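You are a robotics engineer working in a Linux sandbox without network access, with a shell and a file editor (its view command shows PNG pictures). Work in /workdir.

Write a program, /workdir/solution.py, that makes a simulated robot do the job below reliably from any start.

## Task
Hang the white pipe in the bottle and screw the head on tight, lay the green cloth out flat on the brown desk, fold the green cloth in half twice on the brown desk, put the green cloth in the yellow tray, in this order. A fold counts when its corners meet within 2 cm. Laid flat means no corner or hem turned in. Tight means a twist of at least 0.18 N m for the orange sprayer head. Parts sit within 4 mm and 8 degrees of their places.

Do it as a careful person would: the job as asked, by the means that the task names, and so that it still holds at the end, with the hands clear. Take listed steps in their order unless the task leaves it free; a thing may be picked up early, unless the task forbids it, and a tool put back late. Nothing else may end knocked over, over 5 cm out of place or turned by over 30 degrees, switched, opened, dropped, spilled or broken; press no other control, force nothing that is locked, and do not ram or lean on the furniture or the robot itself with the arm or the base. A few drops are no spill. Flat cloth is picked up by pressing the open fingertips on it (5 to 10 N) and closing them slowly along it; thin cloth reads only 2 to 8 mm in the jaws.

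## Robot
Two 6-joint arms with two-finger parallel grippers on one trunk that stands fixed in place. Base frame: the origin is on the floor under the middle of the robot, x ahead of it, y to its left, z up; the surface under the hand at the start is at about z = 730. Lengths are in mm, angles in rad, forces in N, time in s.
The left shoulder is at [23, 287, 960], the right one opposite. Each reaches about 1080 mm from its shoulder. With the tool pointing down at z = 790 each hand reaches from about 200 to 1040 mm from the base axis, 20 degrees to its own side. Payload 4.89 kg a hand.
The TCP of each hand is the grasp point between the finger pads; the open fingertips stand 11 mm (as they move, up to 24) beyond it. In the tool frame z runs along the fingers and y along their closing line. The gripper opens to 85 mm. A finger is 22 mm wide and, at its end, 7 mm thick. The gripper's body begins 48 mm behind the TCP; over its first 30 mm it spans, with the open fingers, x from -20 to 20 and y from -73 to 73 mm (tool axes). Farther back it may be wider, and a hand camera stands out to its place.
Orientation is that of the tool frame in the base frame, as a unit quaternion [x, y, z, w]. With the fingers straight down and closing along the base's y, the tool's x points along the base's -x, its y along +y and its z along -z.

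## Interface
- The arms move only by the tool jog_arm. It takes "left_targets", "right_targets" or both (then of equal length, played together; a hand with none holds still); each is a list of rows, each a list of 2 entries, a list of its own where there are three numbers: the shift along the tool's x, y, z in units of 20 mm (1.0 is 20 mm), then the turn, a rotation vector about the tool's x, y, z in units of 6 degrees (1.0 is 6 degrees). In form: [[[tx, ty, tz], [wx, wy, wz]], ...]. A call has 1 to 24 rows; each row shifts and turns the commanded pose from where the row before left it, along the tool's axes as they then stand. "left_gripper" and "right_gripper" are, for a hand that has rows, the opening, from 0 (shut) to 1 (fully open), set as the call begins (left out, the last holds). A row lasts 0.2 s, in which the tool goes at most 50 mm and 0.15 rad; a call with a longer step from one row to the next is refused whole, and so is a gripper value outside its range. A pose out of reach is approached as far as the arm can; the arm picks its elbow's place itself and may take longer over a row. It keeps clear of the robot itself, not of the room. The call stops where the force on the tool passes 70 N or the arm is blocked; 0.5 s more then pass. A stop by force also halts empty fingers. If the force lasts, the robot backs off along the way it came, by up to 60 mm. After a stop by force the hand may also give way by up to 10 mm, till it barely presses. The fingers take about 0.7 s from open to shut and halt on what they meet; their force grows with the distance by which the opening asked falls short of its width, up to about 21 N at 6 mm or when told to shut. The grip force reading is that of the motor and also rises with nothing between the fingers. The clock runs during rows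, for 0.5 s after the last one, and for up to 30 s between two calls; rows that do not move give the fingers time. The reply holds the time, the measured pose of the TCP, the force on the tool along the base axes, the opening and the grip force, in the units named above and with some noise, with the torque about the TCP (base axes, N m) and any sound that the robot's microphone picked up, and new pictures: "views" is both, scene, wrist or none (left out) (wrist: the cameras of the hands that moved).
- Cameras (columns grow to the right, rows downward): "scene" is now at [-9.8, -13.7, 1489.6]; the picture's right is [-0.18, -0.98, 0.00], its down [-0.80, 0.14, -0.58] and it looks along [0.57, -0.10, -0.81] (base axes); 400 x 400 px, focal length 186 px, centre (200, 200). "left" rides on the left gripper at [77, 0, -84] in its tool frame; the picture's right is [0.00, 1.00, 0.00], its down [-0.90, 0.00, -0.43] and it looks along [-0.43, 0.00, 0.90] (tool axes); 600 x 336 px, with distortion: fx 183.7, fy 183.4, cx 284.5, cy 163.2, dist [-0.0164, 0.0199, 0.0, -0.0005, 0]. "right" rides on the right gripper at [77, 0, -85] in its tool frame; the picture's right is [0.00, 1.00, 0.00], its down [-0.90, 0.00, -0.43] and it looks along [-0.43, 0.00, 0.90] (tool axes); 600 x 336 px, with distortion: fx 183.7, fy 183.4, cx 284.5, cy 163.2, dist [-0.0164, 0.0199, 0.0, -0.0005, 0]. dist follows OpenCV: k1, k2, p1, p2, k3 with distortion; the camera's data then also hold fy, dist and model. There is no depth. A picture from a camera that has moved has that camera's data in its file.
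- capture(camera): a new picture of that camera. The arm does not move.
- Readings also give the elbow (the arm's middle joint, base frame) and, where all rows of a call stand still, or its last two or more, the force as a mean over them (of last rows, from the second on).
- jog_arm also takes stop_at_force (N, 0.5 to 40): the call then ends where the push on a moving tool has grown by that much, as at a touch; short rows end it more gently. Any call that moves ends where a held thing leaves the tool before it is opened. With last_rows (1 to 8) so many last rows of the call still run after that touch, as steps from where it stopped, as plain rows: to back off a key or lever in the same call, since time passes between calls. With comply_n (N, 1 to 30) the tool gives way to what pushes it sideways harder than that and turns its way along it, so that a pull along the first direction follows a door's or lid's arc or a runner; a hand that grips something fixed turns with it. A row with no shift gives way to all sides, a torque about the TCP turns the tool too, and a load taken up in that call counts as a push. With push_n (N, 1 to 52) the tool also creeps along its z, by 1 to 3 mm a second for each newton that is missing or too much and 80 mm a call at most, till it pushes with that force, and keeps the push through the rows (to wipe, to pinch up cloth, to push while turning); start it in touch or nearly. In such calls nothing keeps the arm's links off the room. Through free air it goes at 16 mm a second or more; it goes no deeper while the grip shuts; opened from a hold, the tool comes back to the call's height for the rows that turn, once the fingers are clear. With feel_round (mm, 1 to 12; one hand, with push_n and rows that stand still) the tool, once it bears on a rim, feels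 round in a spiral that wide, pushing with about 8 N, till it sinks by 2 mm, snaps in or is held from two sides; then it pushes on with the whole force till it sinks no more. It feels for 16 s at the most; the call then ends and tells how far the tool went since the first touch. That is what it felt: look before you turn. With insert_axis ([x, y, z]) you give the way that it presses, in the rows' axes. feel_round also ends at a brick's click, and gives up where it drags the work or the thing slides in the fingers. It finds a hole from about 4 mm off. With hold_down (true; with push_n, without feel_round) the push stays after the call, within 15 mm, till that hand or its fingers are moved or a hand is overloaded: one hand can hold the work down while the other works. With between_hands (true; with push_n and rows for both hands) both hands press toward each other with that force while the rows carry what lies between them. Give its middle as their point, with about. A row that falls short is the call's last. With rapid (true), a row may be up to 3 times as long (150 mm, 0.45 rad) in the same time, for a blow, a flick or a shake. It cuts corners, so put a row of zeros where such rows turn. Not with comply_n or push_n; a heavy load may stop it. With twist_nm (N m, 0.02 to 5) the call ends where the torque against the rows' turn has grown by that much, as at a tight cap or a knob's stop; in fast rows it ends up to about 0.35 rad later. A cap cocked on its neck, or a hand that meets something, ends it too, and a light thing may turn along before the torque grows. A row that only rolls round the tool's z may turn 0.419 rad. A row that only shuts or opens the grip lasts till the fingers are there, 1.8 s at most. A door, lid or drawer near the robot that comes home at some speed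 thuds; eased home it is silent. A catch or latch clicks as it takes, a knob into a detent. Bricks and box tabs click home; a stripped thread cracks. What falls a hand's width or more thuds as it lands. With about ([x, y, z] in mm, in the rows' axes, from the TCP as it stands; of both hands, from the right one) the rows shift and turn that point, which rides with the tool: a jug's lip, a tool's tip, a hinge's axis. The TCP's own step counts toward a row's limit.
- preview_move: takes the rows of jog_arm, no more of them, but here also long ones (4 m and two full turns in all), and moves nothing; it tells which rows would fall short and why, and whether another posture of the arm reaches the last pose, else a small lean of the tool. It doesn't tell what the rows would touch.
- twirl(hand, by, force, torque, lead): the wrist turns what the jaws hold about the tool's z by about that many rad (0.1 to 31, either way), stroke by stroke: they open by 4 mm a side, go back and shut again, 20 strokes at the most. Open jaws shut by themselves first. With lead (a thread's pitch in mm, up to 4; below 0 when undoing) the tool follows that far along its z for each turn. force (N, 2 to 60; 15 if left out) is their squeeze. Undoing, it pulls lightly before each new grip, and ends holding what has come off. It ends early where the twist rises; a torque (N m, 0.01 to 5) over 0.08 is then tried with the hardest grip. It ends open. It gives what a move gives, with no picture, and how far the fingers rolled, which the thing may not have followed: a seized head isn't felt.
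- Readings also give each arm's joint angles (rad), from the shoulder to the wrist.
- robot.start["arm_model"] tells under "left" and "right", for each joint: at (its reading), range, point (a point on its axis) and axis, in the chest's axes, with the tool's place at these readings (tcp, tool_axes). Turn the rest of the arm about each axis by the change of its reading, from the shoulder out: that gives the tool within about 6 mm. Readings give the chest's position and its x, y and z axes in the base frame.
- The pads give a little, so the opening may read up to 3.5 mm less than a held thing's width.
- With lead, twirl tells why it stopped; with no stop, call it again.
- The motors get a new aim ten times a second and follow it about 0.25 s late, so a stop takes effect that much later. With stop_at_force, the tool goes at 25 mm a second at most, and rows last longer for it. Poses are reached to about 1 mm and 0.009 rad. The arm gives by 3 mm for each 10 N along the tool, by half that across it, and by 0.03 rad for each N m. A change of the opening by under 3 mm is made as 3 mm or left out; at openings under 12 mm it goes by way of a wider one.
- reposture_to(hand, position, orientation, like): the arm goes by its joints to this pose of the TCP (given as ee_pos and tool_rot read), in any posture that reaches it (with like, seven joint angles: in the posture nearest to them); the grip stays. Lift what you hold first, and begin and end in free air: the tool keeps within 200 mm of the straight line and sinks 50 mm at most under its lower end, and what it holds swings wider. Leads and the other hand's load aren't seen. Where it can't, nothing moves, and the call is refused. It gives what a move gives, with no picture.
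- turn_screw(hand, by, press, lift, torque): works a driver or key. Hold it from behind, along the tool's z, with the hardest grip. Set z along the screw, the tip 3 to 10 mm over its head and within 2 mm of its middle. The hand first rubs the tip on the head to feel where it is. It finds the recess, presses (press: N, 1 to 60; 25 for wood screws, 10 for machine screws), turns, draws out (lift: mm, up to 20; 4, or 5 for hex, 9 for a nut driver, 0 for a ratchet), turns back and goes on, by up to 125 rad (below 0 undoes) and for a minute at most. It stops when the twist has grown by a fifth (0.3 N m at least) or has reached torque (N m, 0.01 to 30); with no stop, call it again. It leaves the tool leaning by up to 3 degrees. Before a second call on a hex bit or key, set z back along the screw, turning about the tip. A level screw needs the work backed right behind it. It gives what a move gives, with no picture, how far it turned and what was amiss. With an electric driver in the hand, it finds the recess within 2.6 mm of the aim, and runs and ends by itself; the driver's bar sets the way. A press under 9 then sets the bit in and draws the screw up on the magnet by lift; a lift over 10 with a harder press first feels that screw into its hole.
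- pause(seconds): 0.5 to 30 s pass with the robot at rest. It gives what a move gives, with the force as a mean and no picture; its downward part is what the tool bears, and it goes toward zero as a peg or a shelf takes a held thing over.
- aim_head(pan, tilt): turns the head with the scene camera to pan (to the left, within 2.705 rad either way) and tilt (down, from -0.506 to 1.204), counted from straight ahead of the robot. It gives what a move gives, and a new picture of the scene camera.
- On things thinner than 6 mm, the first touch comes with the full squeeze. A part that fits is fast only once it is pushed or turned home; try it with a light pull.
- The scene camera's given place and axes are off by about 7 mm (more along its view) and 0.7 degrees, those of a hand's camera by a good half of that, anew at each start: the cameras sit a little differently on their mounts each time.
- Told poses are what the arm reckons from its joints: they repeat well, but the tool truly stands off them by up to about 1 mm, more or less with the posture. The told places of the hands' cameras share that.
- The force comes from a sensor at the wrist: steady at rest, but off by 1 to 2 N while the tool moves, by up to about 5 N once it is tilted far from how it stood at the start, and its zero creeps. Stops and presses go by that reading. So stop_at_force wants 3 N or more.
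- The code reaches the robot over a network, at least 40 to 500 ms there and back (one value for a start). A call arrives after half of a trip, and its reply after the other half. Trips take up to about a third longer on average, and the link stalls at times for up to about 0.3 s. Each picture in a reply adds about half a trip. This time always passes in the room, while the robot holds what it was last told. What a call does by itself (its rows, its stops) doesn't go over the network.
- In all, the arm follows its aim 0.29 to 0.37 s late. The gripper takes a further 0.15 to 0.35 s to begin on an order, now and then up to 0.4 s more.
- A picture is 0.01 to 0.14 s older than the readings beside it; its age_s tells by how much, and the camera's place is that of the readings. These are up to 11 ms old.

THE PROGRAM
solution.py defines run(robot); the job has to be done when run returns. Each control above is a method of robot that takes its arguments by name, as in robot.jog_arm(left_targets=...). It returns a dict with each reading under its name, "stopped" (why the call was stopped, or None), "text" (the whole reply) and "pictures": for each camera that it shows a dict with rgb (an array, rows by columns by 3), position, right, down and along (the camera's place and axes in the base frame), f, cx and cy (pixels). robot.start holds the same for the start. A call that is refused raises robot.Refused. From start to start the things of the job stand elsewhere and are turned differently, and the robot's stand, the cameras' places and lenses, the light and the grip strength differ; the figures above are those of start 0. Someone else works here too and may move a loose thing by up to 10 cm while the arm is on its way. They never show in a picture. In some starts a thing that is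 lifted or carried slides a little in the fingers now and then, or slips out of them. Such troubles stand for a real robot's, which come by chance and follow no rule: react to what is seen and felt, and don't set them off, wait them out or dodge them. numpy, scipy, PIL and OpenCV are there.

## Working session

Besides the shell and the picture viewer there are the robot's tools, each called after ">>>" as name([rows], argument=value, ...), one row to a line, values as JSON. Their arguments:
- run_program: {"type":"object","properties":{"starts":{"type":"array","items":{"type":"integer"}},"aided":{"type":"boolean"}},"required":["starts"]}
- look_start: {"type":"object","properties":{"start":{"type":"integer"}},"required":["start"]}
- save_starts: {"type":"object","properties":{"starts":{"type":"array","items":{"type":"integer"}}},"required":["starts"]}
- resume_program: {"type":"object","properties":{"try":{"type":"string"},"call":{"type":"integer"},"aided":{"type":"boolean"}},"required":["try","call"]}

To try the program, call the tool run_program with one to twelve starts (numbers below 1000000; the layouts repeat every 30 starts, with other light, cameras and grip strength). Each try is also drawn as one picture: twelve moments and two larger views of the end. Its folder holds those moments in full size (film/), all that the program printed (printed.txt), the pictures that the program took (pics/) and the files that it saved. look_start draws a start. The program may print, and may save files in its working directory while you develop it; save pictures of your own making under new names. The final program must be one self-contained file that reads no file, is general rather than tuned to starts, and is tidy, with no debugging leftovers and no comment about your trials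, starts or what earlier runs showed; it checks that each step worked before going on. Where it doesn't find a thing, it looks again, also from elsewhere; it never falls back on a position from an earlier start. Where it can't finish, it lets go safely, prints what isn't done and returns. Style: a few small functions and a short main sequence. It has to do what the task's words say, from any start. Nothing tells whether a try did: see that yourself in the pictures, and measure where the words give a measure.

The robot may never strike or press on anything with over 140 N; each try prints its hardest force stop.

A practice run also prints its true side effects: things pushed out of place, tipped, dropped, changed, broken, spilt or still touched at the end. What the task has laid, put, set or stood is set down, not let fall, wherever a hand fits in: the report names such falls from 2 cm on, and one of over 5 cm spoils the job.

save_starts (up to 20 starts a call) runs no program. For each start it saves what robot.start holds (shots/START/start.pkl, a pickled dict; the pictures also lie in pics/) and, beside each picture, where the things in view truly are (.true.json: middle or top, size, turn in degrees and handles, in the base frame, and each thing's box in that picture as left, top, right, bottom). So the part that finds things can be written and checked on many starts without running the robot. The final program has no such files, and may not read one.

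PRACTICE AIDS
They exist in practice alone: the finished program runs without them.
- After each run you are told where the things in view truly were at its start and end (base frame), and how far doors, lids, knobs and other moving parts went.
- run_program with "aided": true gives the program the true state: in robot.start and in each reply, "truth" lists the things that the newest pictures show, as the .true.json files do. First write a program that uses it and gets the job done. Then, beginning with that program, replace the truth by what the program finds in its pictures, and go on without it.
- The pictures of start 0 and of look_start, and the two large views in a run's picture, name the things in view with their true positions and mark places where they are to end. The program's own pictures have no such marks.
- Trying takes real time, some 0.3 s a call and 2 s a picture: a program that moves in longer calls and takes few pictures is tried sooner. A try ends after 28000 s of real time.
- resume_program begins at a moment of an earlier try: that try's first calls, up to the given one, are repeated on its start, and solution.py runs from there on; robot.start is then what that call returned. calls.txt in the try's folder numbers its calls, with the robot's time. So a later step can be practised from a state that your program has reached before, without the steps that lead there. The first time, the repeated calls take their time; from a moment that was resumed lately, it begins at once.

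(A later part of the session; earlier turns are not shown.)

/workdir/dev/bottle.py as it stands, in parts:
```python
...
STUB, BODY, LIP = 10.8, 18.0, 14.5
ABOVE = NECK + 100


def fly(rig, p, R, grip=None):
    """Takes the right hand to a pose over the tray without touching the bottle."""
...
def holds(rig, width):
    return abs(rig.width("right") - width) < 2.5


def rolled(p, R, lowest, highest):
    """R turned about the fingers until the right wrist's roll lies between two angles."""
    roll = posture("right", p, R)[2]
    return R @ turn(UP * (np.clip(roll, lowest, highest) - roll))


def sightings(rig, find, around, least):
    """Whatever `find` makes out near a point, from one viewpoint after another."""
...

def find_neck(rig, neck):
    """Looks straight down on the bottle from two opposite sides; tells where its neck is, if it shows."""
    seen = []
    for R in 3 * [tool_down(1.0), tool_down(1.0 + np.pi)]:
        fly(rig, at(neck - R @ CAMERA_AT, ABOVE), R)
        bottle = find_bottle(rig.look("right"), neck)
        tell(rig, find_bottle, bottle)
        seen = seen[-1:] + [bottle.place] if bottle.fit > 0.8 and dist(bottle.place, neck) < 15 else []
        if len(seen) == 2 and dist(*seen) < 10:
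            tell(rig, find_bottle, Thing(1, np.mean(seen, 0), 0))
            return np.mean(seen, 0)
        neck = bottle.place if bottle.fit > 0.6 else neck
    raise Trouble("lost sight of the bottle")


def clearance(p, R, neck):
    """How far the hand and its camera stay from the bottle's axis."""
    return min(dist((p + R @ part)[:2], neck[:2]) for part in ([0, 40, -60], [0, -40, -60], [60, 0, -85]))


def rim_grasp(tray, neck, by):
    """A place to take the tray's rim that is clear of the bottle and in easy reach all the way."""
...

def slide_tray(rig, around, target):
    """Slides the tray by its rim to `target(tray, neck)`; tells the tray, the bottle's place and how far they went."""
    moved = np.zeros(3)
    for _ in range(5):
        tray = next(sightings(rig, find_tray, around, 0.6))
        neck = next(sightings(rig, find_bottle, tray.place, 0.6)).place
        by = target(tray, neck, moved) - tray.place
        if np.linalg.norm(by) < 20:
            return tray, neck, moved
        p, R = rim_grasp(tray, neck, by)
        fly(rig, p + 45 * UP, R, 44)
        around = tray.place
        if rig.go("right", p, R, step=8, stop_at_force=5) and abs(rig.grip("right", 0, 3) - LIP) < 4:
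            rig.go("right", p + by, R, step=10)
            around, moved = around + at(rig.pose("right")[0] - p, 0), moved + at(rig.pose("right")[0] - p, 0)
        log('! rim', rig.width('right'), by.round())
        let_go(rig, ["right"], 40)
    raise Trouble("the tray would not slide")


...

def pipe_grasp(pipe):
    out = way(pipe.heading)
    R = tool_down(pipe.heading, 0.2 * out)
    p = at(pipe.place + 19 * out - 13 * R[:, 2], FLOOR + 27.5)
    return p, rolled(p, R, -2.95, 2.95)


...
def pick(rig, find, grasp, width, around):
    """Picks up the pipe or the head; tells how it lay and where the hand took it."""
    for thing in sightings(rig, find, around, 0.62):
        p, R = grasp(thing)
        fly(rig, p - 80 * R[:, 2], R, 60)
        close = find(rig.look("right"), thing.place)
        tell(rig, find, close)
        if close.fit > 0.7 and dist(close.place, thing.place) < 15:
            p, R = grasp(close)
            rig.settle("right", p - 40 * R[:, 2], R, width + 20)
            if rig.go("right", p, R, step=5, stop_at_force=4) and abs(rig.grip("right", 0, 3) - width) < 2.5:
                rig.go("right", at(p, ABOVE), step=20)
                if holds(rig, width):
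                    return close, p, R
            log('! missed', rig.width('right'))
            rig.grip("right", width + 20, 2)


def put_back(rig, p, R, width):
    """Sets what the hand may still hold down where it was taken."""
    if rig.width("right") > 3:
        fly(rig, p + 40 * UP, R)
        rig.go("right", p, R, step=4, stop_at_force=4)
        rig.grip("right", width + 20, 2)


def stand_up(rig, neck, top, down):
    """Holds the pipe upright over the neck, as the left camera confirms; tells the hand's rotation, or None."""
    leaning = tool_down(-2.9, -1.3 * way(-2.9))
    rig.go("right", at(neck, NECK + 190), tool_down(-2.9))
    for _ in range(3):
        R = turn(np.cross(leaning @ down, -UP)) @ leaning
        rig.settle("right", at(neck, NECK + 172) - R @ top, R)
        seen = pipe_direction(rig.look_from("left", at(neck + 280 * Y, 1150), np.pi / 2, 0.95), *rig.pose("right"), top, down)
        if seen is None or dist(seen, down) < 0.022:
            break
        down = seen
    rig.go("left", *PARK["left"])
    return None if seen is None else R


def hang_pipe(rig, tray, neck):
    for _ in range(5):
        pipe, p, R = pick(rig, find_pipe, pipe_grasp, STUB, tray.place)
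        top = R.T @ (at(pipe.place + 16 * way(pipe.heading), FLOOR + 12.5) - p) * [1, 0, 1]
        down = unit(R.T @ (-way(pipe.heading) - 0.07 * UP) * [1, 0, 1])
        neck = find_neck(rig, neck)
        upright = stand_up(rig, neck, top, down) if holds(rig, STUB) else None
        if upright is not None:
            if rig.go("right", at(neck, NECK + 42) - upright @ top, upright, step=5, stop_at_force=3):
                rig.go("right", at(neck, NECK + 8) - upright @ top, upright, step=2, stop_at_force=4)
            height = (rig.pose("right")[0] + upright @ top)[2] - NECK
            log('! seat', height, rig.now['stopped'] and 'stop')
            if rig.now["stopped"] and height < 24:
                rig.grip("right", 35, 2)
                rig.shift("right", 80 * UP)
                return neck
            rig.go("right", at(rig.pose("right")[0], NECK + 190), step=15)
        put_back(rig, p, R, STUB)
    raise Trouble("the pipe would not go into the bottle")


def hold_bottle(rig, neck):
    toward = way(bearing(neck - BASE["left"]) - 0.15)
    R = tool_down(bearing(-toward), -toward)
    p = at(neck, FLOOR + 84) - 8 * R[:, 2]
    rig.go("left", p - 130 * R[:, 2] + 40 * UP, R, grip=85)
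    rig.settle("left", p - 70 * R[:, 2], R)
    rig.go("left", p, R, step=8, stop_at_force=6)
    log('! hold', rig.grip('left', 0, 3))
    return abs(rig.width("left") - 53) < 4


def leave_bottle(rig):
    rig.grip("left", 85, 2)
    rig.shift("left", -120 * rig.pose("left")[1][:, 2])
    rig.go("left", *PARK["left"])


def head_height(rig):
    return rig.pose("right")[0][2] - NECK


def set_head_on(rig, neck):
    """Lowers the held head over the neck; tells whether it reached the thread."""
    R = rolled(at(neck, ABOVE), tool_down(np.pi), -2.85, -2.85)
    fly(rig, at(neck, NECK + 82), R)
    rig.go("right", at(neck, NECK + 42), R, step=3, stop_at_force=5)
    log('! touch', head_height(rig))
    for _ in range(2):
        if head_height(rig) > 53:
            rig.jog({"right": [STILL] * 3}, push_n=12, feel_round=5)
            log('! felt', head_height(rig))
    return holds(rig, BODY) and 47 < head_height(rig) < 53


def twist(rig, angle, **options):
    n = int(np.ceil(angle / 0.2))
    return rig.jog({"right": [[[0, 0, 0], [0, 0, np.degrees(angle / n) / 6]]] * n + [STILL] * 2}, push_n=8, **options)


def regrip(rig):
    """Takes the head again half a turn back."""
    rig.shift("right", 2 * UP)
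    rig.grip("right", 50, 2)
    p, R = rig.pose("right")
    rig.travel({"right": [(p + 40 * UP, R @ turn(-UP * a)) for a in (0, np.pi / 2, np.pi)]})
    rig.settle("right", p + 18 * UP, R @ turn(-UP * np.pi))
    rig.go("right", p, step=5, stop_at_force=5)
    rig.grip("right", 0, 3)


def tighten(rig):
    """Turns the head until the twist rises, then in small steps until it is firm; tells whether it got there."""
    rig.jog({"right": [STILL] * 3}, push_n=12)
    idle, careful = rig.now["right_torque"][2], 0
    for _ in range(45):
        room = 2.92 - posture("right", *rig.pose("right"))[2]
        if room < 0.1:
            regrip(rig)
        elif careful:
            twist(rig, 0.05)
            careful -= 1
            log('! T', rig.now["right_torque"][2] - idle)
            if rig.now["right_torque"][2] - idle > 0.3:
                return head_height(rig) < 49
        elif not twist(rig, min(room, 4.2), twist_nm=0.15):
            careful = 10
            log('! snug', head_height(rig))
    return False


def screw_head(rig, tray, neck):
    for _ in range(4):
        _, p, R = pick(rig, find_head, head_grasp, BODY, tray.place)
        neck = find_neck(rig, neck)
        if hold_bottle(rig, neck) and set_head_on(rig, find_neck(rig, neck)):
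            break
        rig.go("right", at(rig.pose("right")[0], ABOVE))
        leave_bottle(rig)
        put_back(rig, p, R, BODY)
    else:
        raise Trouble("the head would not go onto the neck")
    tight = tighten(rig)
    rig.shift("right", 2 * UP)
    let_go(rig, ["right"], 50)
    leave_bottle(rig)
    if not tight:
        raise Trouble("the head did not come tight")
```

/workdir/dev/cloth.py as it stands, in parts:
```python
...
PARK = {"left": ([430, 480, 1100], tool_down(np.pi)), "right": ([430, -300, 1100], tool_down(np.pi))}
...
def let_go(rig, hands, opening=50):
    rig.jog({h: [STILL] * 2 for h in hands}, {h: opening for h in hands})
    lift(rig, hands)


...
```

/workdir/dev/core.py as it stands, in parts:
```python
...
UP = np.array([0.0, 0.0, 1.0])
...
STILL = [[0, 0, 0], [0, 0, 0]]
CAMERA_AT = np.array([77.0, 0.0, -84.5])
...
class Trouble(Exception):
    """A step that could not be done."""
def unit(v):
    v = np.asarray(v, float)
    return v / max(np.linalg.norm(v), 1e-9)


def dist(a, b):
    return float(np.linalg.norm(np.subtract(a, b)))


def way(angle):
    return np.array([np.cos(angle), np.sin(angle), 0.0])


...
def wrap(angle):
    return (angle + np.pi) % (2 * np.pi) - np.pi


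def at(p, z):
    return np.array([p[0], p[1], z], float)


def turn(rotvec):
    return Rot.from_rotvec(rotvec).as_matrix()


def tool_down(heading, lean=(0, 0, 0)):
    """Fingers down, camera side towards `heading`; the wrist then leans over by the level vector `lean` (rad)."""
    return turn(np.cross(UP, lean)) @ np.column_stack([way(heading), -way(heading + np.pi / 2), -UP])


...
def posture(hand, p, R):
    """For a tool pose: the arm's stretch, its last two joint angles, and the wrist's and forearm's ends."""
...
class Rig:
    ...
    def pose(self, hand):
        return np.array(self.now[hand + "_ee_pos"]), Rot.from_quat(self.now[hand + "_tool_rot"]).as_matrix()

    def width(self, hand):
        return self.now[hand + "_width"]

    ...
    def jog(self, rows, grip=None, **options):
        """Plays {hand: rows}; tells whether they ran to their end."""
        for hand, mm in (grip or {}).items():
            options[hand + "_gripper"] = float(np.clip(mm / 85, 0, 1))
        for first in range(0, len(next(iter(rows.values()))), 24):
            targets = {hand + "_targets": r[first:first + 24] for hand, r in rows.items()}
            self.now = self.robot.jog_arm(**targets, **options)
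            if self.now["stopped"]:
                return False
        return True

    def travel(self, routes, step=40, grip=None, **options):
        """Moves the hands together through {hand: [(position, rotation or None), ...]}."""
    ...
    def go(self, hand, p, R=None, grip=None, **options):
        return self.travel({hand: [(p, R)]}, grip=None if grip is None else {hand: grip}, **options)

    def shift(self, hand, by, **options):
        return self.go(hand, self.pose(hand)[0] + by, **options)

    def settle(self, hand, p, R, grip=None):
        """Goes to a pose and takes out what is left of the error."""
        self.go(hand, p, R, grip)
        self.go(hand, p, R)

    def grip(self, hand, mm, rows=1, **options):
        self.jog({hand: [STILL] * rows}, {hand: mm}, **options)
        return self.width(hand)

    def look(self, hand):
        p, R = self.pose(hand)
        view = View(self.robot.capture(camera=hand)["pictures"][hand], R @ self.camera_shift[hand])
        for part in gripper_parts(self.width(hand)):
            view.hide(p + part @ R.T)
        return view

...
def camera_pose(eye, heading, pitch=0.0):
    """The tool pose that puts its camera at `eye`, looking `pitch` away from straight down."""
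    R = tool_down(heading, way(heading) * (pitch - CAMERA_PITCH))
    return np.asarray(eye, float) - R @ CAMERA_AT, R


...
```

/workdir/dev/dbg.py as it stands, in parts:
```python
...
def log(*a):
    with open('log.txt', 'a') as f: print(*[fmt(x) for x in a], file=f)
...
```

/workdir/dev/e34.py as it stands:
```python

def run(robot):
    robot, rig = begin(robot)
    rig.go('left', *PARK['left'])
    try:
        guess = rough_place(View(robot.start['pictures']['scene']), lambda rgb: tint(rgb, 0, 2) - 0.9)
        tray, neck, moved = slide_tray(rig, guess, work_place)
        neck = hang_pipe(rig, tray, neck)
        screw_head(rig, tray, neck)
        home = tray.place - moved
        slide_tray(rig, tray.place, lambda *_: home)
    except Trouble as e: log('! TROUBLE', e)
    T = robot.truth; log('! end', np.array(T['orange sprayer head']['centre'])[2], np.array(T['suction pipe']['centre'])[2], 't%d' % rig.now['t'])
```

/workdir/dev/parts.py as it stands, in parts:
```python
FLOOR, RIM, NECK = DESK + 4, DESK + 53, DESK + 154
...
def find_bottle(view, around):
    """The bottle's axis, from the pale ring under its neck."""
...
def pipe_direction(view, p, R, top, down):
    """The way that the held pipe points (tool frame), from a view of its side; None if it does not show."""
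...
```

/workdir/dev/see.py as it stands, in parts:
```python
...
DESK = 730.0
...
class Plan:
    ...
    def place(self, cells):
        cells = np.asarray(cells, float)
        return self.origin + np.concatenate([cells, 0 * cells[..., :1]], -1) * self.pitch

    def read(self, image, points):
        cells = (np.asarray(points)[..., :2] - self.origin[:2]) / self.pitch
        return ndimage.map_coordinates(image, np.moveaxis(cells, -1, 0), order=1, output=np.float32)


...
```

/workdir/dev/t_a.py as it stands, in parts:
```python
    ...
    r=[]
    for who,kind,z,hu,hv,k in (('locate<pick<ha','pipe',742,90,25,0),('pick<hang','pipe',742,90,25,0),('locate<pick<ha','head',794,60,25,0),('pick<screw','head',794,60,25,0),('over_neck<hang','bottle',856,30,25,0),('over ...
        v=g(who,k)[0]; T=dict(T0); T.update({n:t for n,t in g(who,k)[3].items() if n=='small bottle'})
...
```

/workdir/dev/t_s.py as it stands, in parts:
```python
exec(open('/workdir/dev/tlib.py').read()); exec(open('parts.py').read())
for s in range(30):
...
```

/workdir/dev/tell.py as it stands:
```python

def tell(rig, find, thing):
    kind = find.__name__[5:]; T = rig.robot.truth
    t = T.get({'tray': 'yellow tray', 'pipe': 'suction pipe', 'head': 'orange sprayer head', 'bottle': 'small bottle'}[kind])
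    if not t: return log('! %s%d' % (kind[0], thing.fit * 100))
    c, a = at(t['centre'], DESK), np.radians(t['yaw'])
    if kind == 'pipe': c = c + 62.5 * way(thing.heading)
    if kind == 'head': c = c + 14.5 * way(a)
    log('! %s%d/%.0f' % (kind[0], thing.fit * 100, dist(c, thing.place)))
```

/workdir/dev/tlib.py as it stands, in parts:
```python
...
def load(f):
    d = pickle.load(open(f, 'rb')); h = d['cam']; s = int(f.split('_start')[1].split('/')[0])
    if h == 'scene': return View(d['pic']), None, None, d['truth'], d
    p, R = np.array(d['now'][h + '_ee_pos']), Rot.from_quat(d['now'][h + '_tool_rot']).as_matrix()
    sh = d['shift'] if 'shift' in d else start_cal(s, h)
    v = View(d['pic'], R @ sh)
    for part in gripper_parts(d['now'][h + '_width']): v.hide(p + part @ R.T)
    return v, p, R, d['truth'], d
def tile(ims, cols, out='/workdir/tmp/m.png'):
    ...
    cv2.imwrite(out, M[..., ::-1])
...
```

```bash
cd /workdir/runs; cat > ../dev/t_h.py <<'E'
import re,json,sys,numpy as np,glob
for f in sorted(glob.glob(f'/workdir/runs/{sys.argv[1]}_start*/log.txt')):
    S={};out=[];pos=None
    for l in open(f):
        for k,v,y,t in re.findall(r'(bottle|pipe|head) (\[[^\]]*\]) y(-?\d+) t(\d+)',l): S[k]=(np.array(json.loads(v),float),int(y),int(t))
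        m=re.search(r' r (\[[^\]]*\])',l)
        if m: pos=np.array(json.loads(m.group(1)))
        if l.startswith(('! touch','! felt')) or ('capture' in l and 'find_neck<screw' in l and 0):
            c,y,t=S['head']; u=np.array([np.cos(np.radians(y)),np.sin(np.radians(y)),0]); v=np.cross([0,0,1],u); a=c+14.5*u
            out.append('%s%s hand(%.0f,%.0f,%.0f) neck(%.0f,%.0f) t%d'%(l[2],l.split()[2][:4],(a-pos)@u,(a-pos)@v,pos[2]-c[2],(a-S['bottle'][0])@u,(a-S['bottle'][0])@v,t))
    print(f.split('start')[1][:3],' | '.join(out))
E
python3 ../dev/t_h.py 042; grep -B14 -A3 "left the tool" 042_start125/log.txt | cut -c1-190; grep -m3 -B1 -A1 "out of reach" 042_start101/log.txt | cut -c1-330
```

```text
101 
103 t56.8 hand(1,0,27) neck(1,2) t0 | f50.9 hand(1,-1,27) neck(-1,-0) t0
104 t63.9 hand(1,0,31) neck(0,-1) t4 | f54.3 hand(0,-0,30) neck(-3,-0) t1 | f54.2 hand(-0,1,30) neck(-1,-1) t1 | t64.4 hand(1,-0,31) neck(2,-2) t4 | f54.9 hand(0,0,31) neck(-3,0) t1 | f55.0 hand(-0,1,31) neck(-0,-3) t1 | t56.5 hand(0,0,26) neck(1,-1) t0 | f50.7 hand(-0,-0,26) neck(1,0) t1
105 
108 t53.2 hand(-1,0,29) neck(-1,1) t1 | f53.2 hand(-2,0,29) neck(-3,-1) t1 | f53.0 hand(-2,0,29) neck(-0,1) t1 | t67.7 hand(2,-0,36) neck(2,1) t10 | f58.3 hand(0,0,35) neck(-5,0) t8 | f58.4 hand(0,-1,35) neck(-6,1) t9 | t58.2 hand(-1,0,29) neck(-1,1) t3 | f52.1 hand(-1,-0,28) neck(-1,-0) t0
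111 t50.7 hand(-0,-0,27) neck(-1,-0) t0
119 t50.2 hand(-0,-1,26) neck(-2,-1) t0
120 
121 
125 t41.3 hand(-155,-26,165) neck(-155,-28) t165
126 t67.8 hand(0,0,35) neck(2,0) t8 | f67.7 hand(1,-1,36) neck(-3,-1) t8 | f58.7 hand(-0,0,36) neck(-5,-1) t7 | t65.5 hand(1,-0,32) neck(2,-1) t6 | f55.8 hand(-1,-1,32) neck(-5,3) t3 | f55.9 hand(-1,-2,32) neck(-4,4) t3 | t62.5 hand(1,-1,30) neck(2,-1) t3 | f53.0 hand(-0,-1,29) neck(-2,-1) t1 | t72.3 hand(1,0,40) neck(2,-1) t11 | f72.1 hand(-0,0,40) neck(-4,-1) t11 | f62.6 hand(1,2,40) neck(-5,-3) t12
127 t50.9 hand(-1,0,27) neck(-0,1) t0
! hold 53.50
#79 t170 fly<find_neck<screw_head  r [471.8, -421.5, 984.0] F[0, 0, 0] Tz0.02 w17.8 g34
      = head [465, -433, 947] y58 t12
#80 t172 fly<find_neck<screw_head  r [472.0, -421.6, 983.9] F[0, 0, 0] Tz0.04 w17.8 g33
      = head [464, -433, 947] y57 t12
#81 capture right find_neck<screw_head
! b100/3
#82 t179 fly<find_neck<screw_head  r [556.2, -289.4, 983.8] F[-1, 0, 0] Tz0.01 w17.8 g33
      = head [564, -279, 946] y-123 t14
#83 t180 fly<find_neck<screw_head  r [555.2, -290.1, 984.0] F[0, 0, 0] Tz0.00 w17.8 g34
      = head [562, -279, 946] y-123 t14
#84 capture right find_neck<screw_head
! b100/2
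! b100/1
#85 t185 fly<set_head_on<screw_head  r [514.1, -356.5, 965.9] F[0, -1, 0] Tz0.02 w0.0 g26 stopped in row 13 (right hand): the held thing left the tool; the commanded pose is now the measured
      = pipe [514, -357, 823] y-64 t0 head [637, -480, 761] y126 t169
#86 t186 fly<set_head_on<screw_head  r [514.0, -356.6, 965.9] F[0, -1, 0] Tz0.03 w0.0 g26
      = head [635, -478, 760] y126 t165
! p97/6
#31 t49 settle<pick<hang_pipe {'right_gripper': 0.3623529411764706} r [330.2, -316.8, 830.6] F[0, 0, 1] Tz0.02 w31.3 g0 right hand out of reach, approached as far as the arm can: row 1 (row 1: the arm would meet the robot's body; short by 12.0 mm and 0.0 rad)
#32 t50 settle<pick<hang_pipe  r [330.2, -316.8, 830.6] F[0, 0, 2] Tz0.00 w31.3 g0 right hand out of reach, approached as far as the arm can: row 1 (row 1: the arm would meet the robot's body; short by 32.0 mm and 0.017 rad)
#33 t51 pick<hang_pipe {'stop_at_force': 4} r [330.2, -316.8, 830.6] F[0, 0, 1] Tz0.00 w31.3 g0 right hand out of reach, approached as far as the arm can: row 1 (row 1: the arm would meet the robot's body; short by 5.0 mm and 0.0 rad)
#34 t53 grip<pick<hang_pipe {'right_gripper': 0.0} r [330.2, -316.8, 830.6] F[0, 0, 2] Tz-0.01 w0.0 g31
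```

```bash
cd /workdir/dev; cat > t_c2.py <<'E'
exec(open('/workdir/dev/tlib.py').read())
ims=[]
for s,who,ks in ((120,'pick<scr',(0,2)),(121,'pick<hang',(0,1,2)),(125,'sightings<pick<scr',(2,)),(126,'find_neck<scr',(0,4)),(104,'find_neck<scr',(0,4)),(111,'find_neck<scr',(0,)),(125,'find_neck<scr',(3,))):
    fs=[f for f in sorted(glob.glob(f'/workdir/runs/042_start{s}/c*.pkl')) if pickle.load(open(f,'rb'))['who'].startswith(who)]
    for k in ks:
        im=np.ascontiguousarray(load(fs[k])[0].rgb[20:300,170:400]); cv2.putText(im,f'{s}/{fs[k][-7:-4]}',(2,12),0,.4,(255,255,255)); ims.append(im)
for s in (103,104,108,120,125,126):
    fs=[f for f in sorted(glob.glob(f'/workdir/runs/042_start{s}/c*.pkl')) if pickle.load(open(f,'rb'))['who'].startswith('look_from<stand')]
    ims.append(load(fs[0])[0].rgb[40:320,170:400])
tile(ims,6)
E
python3 t_c2.py
```

```text
(no output)
```

View /workdir/tmp/m.png

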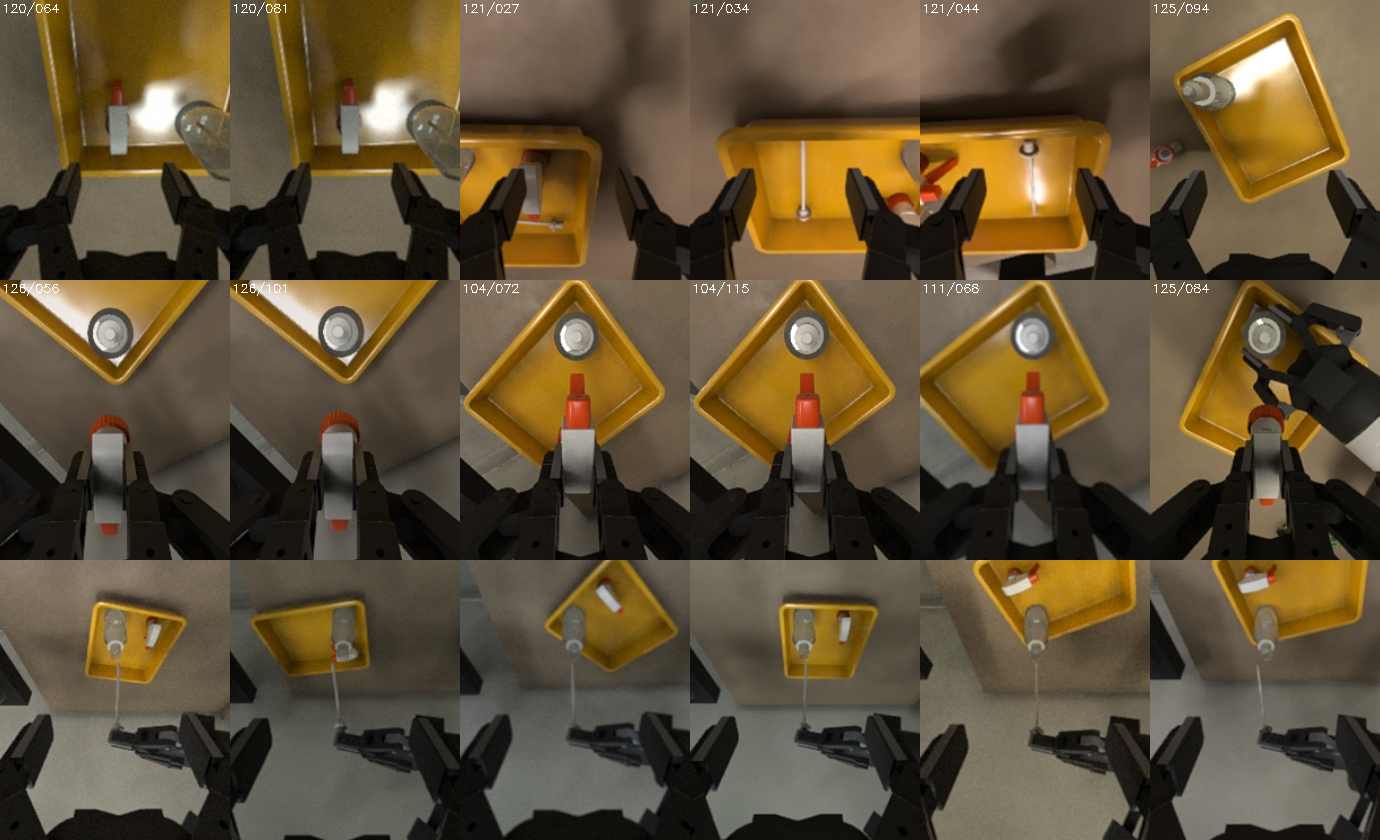

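```bash
cd /workdir/runs; cat > ../dev/t_h2.py <<'E'
import re,json,sys,numpy as np,glob
for s in sys.argv[2].split(','):
    f=f'/workdir/runs/{sys.argv[1]}_start{s}/log.txt'; out=[];pos=None;last=None
    for l in open(f):
        m=re.search(r'^#\d+ t(\d+) (\w+).* r (\[[^\]]*\]).* w([0-9.]+) g(\d+)',l)
        if m: pos=np.array(json.loads(m.group(3))); t=m.group(1); w=float(m.group(4)); g=m.group(5)
        for k,v,y,tl in re.findall(r'(pipe|head) (\[[^\]]*\]) y(-?\d+) t(\d+)',l):
            if pos is None: continue
            c=np.array(json.loads(v),float)
            if k=='head' and abs(w-18)<1.5 and c[2]>780 and pos[2]>930: out.append('%s:%.0f/%s'%(t,pos[2]-c[2],tl))
        if l.startswith('! touch'): out.append('| g'+g)
    print(s,*out)
E
python3 ../dev/t_h2.py 042 103,104,108,111,119,125,126,127; grep -B3 -A12 "^#56 " 042_start126/log.txt | cut -c1-130
```

```text
103 119:27/0 124:27/0 125:26/0 126:27/0 133:27/0 134:27/1 134:27/1 134:28/1 134:27/1 152:27/0 159:28/1 160:27/0 165:27/1 166:27/0 168:27/0 | g42 172:27/0 179:27/0 181:27/0 196:26/0 200:26/0 234:28/0
104 152:27/0 157:27/0 159:27/0 166:31/4 168:31/4 189:31/4 190:31/4 198:31/4 199:31/4 205:31/4 207:31/4 210:31/4 | g38 216:30/1 234:30/1 235:30/0 280:28/0 285:28/0 286:28/0 294:32/4 295:32/4 295:31/4 317:31/4 319:32/4 326:31/4 334:32/4 338:31/4 | g38 344:31/1 362:31/1 364:31/1 364:30/1 410:27/0 415:26/0 416:26/0 424:27/0 425:26/0 447:26/1 448:26/0 456:26/0 463:27/0 464:26/0 468:26/0 | g38 486:26/1 488:27/1 494:27/1 497:26/1 498:26/1 516:27/0 520:26/1 522:26/1
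108 113:27/0 116:28/0 117:28/0 124:28/1 124:28/0 143:30/3 144:30/3 151:30/3 152:30/2 156:30/3 157:29/2 160:29/1 | g32 178:29/1 194:29/1 196:29/0 208:32/3 234:32/7 237:32/7 238:32/7 245:35/10 245:36/11 245:36/11 265:35/10 266:35/11 272:36/10 273:35/10 278:36/10 279:36/10 281:36/10 | g32 294:35/8 311:35/9 312:35/8 324:36/9 350:27/0 353:27/0 354:27/0 361:30/3 362:29/3 380:30/3 381:29/3 387:30/3 388:29/3 388:30/3 393:29/3 394:29/3 397:29/3 | g32 415:28/0 421:28/0 424:28/0 425:29/1 443:28/0 444:29/1
111 144:27/0 149:27/0 150:27/0 158:27/0 159:27/1 159:27/0 180:27/1 182:26/0 182:26/0 189:27/0 190:27/0 196:26/0 198:26/0 201:27/0 | g31 208:26/0 212:27/0 229:27/0 234:26/0
119 110:26/1 115:26/0 116:26/1 122:26/1 123:26/1 123:26/1 123:27/1 143:26/0 144:26/1 150:26/1 151:26/1 156:26/1 157:27/1 160:26/0 | g36 161:26/0 167:26/0 170:26/0 184:25/0
125 134:31/5 139:31/5 141:32/5 148:37/12 149:37/12 170:37/12 172:37/12 179:38/14 180:38/14 | g26
126 101:28/0 106:28/0 107:27/1 114:28/0 115:27/0 115:27/0 135:32/4 136:32/4 143:35/8 144:35/8 149:36/8 150:36/8 152:35/8 | g44 170:36/8 173:36/7 175:36/8 218:30/3 223:30/3 224:30/3 231:29/3 232:29/3 232:29/3 232:29/3 232:29/3 253:33/6 254:33/6 261:32/6 262:32/6 267:32/6 268:33/6 270:32/6 | g44 286:32/3 303:32/3 304:31/3 350:26/0 355:29/3 356:30/3 363:30/3 364:30/3 364:30/3 364:30/3 385:30/3 386:30/3 393:29/3 394:30/3 399:29/3 403:30/3 | g44 410:29/1 412:29/1 456:27/0 460:27/0 462:27/0 469:27/0 470:27/0 491:30/2 492:30/3 499:35/8 500:35/8 505:40/11 506:40/11 508:40/11 | g43 526:40/11 530:40/12 531:40/12 531:40/12
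127 138:27/0 140:28/1 148:27/1 149:27/0 168:27/1 169:27/0 176:27/1 177:27/1 182:27/1 183:27/1 186:27/0 | g42 188:27/0 193:27/0 196:27/0
      = head [389, -432, 957] y58 t0
#55 t107 fly<find_neck<screw_head  r [396.8, -418.4, 983.4] F[0, 0, -1] Tz0.00 w18.0 g44
      = head [388, -431, 956] y57 t1
#56 capture right find_neck<screw_head
! b100/2
#57 t114 fly<find_neck<screw_head  r [479.8, -287.8, 983.5] F[0, 0, -1] Tz0.00 w18.0 g44
      = head [488, -275, 956] y-123 t0
#58 t115 fly<find_neck<screw_head  r [480.8, -288.9, 984.3] F[0, 0, -1] Tz-0.01 w18.0 g44
      = head [489, -277, 957] y-122 t0
#59 capture right find_neck<screw_head
! b100/1
! b100/2
#60 t121 hold_bottle<screw_head {'left_gripper': 1.0} l [402.7, -242.4, 933.3] F[0, 0, 2] Tz0.02 w85.3 g0
#61 t122 settle<hold_bottle<screw_head  l [418.6, -291.0, 859.8] F[0, 0, 1] Tz0.00 w85.3 g0
#62 t123 settle<hold_bottle<screw_head  l [418.8, -290.7, 861.6] F[0, 0, 1] Tz-0.03 w85.3 g0
#63 t127 hold_bottle<screw_head {'stop_at_force': 6} l [436.9, -347.2, 821.2] F[0, 0, 1] Tz0.03 w85.3 g0
```

```bash
cd /workdir/dev
python3 - <<'E'
s=open('bottle.py').read()
def swap(a,b,new):
    global s
    i=s.index(a); j=s.index(b) if b else len(s); s=s[:i]+new+s[j:]
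swap('def find_neck','def clearance','''def look_down(rig, neck, R):
    """The bottle as the right camera sees it from straight above its last known place."""
    fly(rig, at(neck - R @ CAMERA_AT, ABOVE), R)
    bottle = find_bottle(rig.look("right"), neck)
    tell(rig, find_bottle, bottle)
    return bottle


def find_neck(rig, neck):
    """The bottle's axis, as the mean of looks from two opposite sides."""
    seen = []
    for heading in 4 * [1.0, 1.0 + np.pi]:
        bottle = look_down(rig, neck, tool_down(heading))
        seen = seen[-1:] + [bottle.place] if bottle.fit > 0.75 and dist(bottle.place, neck) < 15 else []
        if len(seen) == 2 and dist(*seen) < 10:
            return np.mean(seen, 0)
        neck = bottle.place if bottle.fit > 0.6 else neck
    raise Trouble("lost sight of the bottle")


def check_neck(rig, neck, R):
    """The bottle's axis, found anew if it has been moved."""
    return neck if dist(look_down(rig, neck, R).place, neck) < 6 else find_neck(rig, neck)


''')
swap('def slide_tray','def pipe_grasp','''def slide_tray(rig, tray, neck, by):
    """Slides the tray by its rim; tells where it and the bottle then stand, and how far the hand has moved them."""
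    goal, moved = tray.place + by, np.zeros(3)
    for _ in range(5):
        by = goal - tray.place
        if np.linalg.norm(by) < 20:
            return tray, neck, moved
        p, R = rim_grasp(tray, neck, by)
        fly(rig, p + 45 * UP, R, 44)
        if rig.go("right", p, R, step=8, stop_at_force=5) and abs(rig.grip("right", 0, 3) - LIP) < 4:
            rig.go("right", p + by, R, step=10)
        log('! rim', rig.width('right'), by.round())
        by = at(rig.pose("right")[0] - p, 0)
        let_go(rig, ["right"], 40)
        was, tray = tray, next(sightings(rig, find_tray, tray.place + by, 0.6))
        neck, moved = neck + tray.place - was.place, moved + by
    raise Trouble("the tray would not slide")


def draw_tray_near(rig, around):
    """Finds the tray and slides it to where both hands get at the bottle."""
    tray = next(sightings(rig, find_tray, around, 0.6))
    neck = next(sightings(rig, find_bottle, tray.place, 0.75)).place
    x = np.clip(tray.place[0] + 510 - neck[0], 485, 560)
    return slide_tray(rig, tray, neck, at([x, -275], DESK) - tray.place)


''')
s=s.replace('pipe.place + 19 * out','pipe.place + 16.5 * out').replace('pipe.place + 16 * way','pipe.place + 15.5 * way')
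s=s.replace('fly(rig, p - 80 * R[:, 2], R, 60)','fly(rig, p + 85 * UP - 45 * R[:, 0], R, 60)')
s=s.replace('if close.fit > 0.7 and dist(close.place, thing.place) < 15:','if close.fit > 0.45 and dist(close.place, thing.place) < 10 and abs(wrap(close.heading - thing.heading)) < 0.2:')
s=s.replace('rig.go("right", at(p, ABOVE), step=20)','rig.go("right", at(p, ABOVE), step=30)')
swap('def stand_up','def hold_bottle','''def stand_up(rig, neck, top, down):
    """Holds the pipe upright over the neck, as the left camera confirms; tells the hand's rotation, or None."""
    leaning = tool_down(POINTING, -1.3 * way(POINTING))
    side = POINTING - np.pi / 2
    eye = camera_pose(at(neck + 280 * way(side), 1150), side, 0.95)
    rig.go("right", at(neck, NECK + 175), tool_down(POINTING, -0.5 * way(POINTING)))
    for _ in range(4):
        R = turn(np.cross(leaning @ down, -UP)) @ leaning
        rig.travel({"right": [(at(neck, NECK + 174) - R @ top, R)] * 2, "left": [eye] * 2})
        seen = pipe_direction(rig.look("left"), *rig.pose("right"), top, down)
        if seen is None or dist(seen, down) < 0.025:
            return None if seen is None else turn(np.cross(R @ (seen + down) / 2, -UP)) @ R
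        down = seen


def hang_pipe(rig, tray, neck):
    for _ in range(5):
        neck = find_neck(rig, neck)
        pipe, p, R = pick(rig, find_pipe, pipe_grasp, STUB, tray.place)
        top = R.T @ (at(pipe.place + 15.5 * way(pipe.heading), FLOOR + 12.5) - p) * [1, 0, 1]
        down = unit(R.T @ (-way(pipe.heading) - 0.07 * UP) * [1, 0, 1])
        neck = check_neck(rig, neck, tool_down(POINTING))
        upright = stand_up(rig, neck, top, down) if holds(rig, STUB) else None
        seated = False
        if upright is not None:
            rig.go("right", at(neck, NECK + 172) - upright @ top, upright)
            if rig.go("right", at(neck, NECK + 42) - upright @ top, upright, step=5, stop_at_force=3):
                seated = not rig.go("right", at(neck, NECK + 6) - upright @ top, upright, step=3, stop_at_force=4)
            height = (rig.pose("right")[0] + upright @ top)[2] - NECK
            log('! seat', height, seated)
            seated = seated and height < 27
            if seated:
                rig.grip("right", 35, 2)
            rig.go("right", at(rig.pose("right")[0], NECK + (100 if seated else 190)), step=15)
        rig.go("left", *PARK["left"])
        if seated:
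            return neck
        put_back(rig, p, R, STUB)
    raise Trouble("the pipe would not go into the bottle")


''')
s=s.replace('ABOVE = NECK + 100','ABOVE = NECK + 100\nPOINTING = -2.45')
swap('def set_head_on','def twist','''def set_head_on(rig, neck, R):
    """Lowers the held head onto the neck and steadies the bottle; tells whether the head reached the thread."""
    rig.settle("right", at(neck, NECK + 88), R)
    touched = not rig.go("right", at(neck, NECK + 42), R, step=4, stop_at_force=5)
    log('! touch', head_height(rig))
    if not (touched and holds(rig, BODY) and head_height(rig) < 65 and hold_bottle(rig, neck)):
        return False
    for _ in range(2):
        if head_height(rig) > 52.5:
            rig.jog({"right": [STILL] * 3}, push_n=12, feel_round=5)
            log('! felt', head_height(rig), rig.now['text'].split('\\n')[0][:0])
    return 47 < head_height(rig) < 56


''')
s=s.replace('''    rig.settle("right", p + 18 * UP, R @ turn(-UP * np.pi))
    rig.go("right", p, step=5, stop_at_force=5)''','''    rig.settle("right", at(p, NECK + 68), R @ turn(-UP * np.pi))
    rig.go("right", at(p, NECK + 49), step=5, stop_at_force=5)''')
s=s.replace('twist(rig, 0.05)','twist(rig, 0.04)').replace('return head_height(rig) < 49','return True')
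swap('def screw_head',None,'''def head_top(rig, neck):
    """How high the head's top stands over the neck, by touch."""
    rig.go("right", at(neck, NECK + 90), grip=0)
    rig.go("right", at(neck, NECK + 60), step=3, stop_at_force=4)
    height = head_height(rig) - 25
    rig.go("right", at(neck, ABOVE))
    return height


def screw_head(rig, tray, neck):
    for _ in range(6):
        neck = find_neck(rig, neck)
        _, p, R = pick(rig, find_head, head_grasp, BODY, tray.place)
        wound = rolled(at(neck, ABOVE), tool_down(np.pi), -2.85, -2.85)
        neck = check_neck(rig, neck, wound)
        if set_head_on(rig, neck, wound):
            break
        rig.go("right", at(rig.pose("right")[0], ABOVE + 10))
        leave_bottle(rig)
        put_back(rig, p, R, BODY)
    else:
        raise Trouble("the head would not go onto the neck")
    tight = tighten(rig)
    neck = at(rig.pose("right")[0], DESK)
    rig.shift("right", 2 * UP)
    let_go(rig, ["right"], 50)
    top = head_top(rig, neck)
    log('! top', top)
    leave_bottle(rig)
    if not tight or top > 51:
        raise Trouble("the head did not come tight")
    return neck
''')
s=s.replace('''    rig.grip("left", 85, 2)
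    rig.shift("left", -120 * rig.pose("left")[1][:, 2])
    rig.go("left", *PARK["left"])''','''    if dist(rig.pose("left")[0], PARK["left"][0]) > 20:
        rig.grip("left", 85, 2)
        rig.shift("left", -120 * rig.pose("left")[1][:, 2])
        rig.go("left", *PARK["left"])''')
open('bottle.py','w').write(s)
s=open('e34.py').read()
s=s.replace('slide_tray(rig, guess, work_place)','draw_tray_near(rig, guess)').replace('        screw_head(','        neck = screw_head(').replace('''        home = tray.place - moved
        slide_tray(rig, tray.place, lambda *_: home)''','''        slide_tray(rig, next(sightings(rig, find_tray, tray.place, 0.6)), neck, -moved)''')
open('e34.py','w').write(s)
E
./mk.sh core.py see.py parts.py cloth.py dbg.py pre.py tell.py bottle.py e34.py
cat > t_u.py <<'E'
exec(open('/workdir/dev/tlib.py').read()); exec(open('parts.py').read())
X,Y=way(0),way(np.pi/2); exec(open('bottle.py').read())
down=unit([-.96,0,.27]); top=np.array([-2,0,13.])
for a in np.radians(range(0,360,30)):
    b=97*way(a); b=b+[np.clip(510-b[0],485,560),-275,0]; out=[]
    R=tool_down(POINTING,-1.3*way(POINTING)); R=turn(np.cross(R@down,-UP))@R
    for z in (15,175): st,bend,roll,w,f=posture('right',at(b,NECK+z)-R@top,R); out+=[st,bend,roll]
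    side=POINTING-np.pi/2
    print(b[:2],np.array(out),np.array(posture('left',*camera_pose(at(b+280*way(side),1150),side,.95))[:3]))
E
python3 t_u.py; grep -h "feel_round" ../runs/042_start{104,108,126}/log.txt | sed 's/.*g[0-9][0-9] //' | cut -c1-200 | head -16
```

```text
[ 582. -275.] [737.7   2.   -0.1 776.9   2.   -0.1] [573.1   1.6   0.1]
[ 569.  -226.5] [747.1   2.   -0.1 785.9   2.   -0.1] [533.7   1.7   0.2]
[ 533.5 -191. ] [733.4   1.9  -0.1 772.8   1.9  -0.1] [493.2   1.7   0.2]
[ 510. -178.] [720.1   1.9  -0.1 760.3   1.9  -0.1] [474.1   1.7   0.2]
[ 510. -191.] [713.1   1.9  -0.1 753.7   1.9  -0.1] [482.4   1.7   0.2]
[ 476.  -226.5] [665.2   1.9  -0.1 708.5   1.9  -0.1] [492.1   1.6   0.1]
[ 463. -275.] [629.7   2.   -0.1 675.2   2.   -0.1] [522.5   1.6   0. ]
[ 476.  -323.5] [620.    2.1  -0.1 666.1   2.1  -0.1] [564.    1.6  -0. ]
[ 510. -359.] [638.3   2.1  -0.2 683.    2.1  -0.2] [604.1   1.6  -0. ]
[ 510. -372.] [633.8   2.1  -0.2 678.8   2.1  -0.2] [614.3   1.6  -0. ]
[ 533.5 -359. ] [660.6   2.1  -0.2 704.    2.1  -0.2] [613.2   1.6   0. ]
[ 569.  -323.5] [706.8   2.1  -0.2 747.5   2.1  -0.2] [601.7   1.6   0.1]
the right tool went since the first touch: [2.3, -1.5, -9.3] stopped in row 3 (right hand): it sank and bears again, or is held from two sides; the commanded pose is now the measured one
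the right tool went since the first touch: [-3.6, 3.5, -0.1]
the right tool went since the first touch: [2.9, -0.8, -9.3] stopped in row 3 (right hand): it sank and bears again, or is held from two sides; the commanded pose is now the measured one
the right tool went since the first touch: [-3.5, 4.6, 0.1]
the right tool went since the first touch: [-4.7, -1.8, 0.3]
the right tool went since the first touch: [-2.7, -2.1, 0.1]
the right tool went since the first touch: [7.7, 4.1, -0.1]
the right tool went since the first touch: [-5.3, 0.2, -9.6] stopped in row 3 (right hand): it sank and bears again, or is held from two sides; the commanded pose is now the measured one
the right tool went since the first touch: [-2.2, 4.1, 0.4]
the right tool went since the first touch: [-1.1, -1.3, -0.1]
the right tool went since the first touch: [-5.2, 1.8, -0.2]
the right tool went since the first touch: [-1.1, -0.2, -9.1] stopped in row 3 (right hand): it sank and bears again, or is held from two sides; the commanded pose is now the measured one
the right tool went since the first touch: [-3.4, 4.8, -9.5] stopped in row 3 (right hand): it sank and bears again, or is held from two sides; the commanded pose is now the measured one
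the right tool went since the first touch: [1.4, 4.9, 0.0]
the right tool went since the first touch: [-2.0, 1.8, -9.2] stopped in row 3 (right hand): it sank and bears again, or is held from two sides; the commanded pose is now the measured one
the right tool went since the first touch: [-5.3, 2.7, -0.1]
```

```bash
cd /workdir/dev; python3 - <<'E'
s=open('bottle.py').read()
a=s.index('    for _ in range(2):\n        if head_height(rig) > 52.5'); b=s.index('def twist')
s=s[:a]+'''    for _ in range(3):
        if head_height(rig) < 55.7:
            return head_height(rig) > 47
        sank = not rig.jog({"right": [STILL] * 3}, push_n=12, feel_round=5)
        log('! felt', head_height(rig), sank)
        rig.go("right", at(neck, rig.pose("right")[0][2] - 1))
        if sank:
            return head_height(rig) < 57
    return False


'''+s[b:]
open('bottle.py','w').write(s)
E
./mk.sh core.py see.py parts.py cloth.py dbg.py pre.py tell.py bottle.py e34.py
```

```text
(no output)
```

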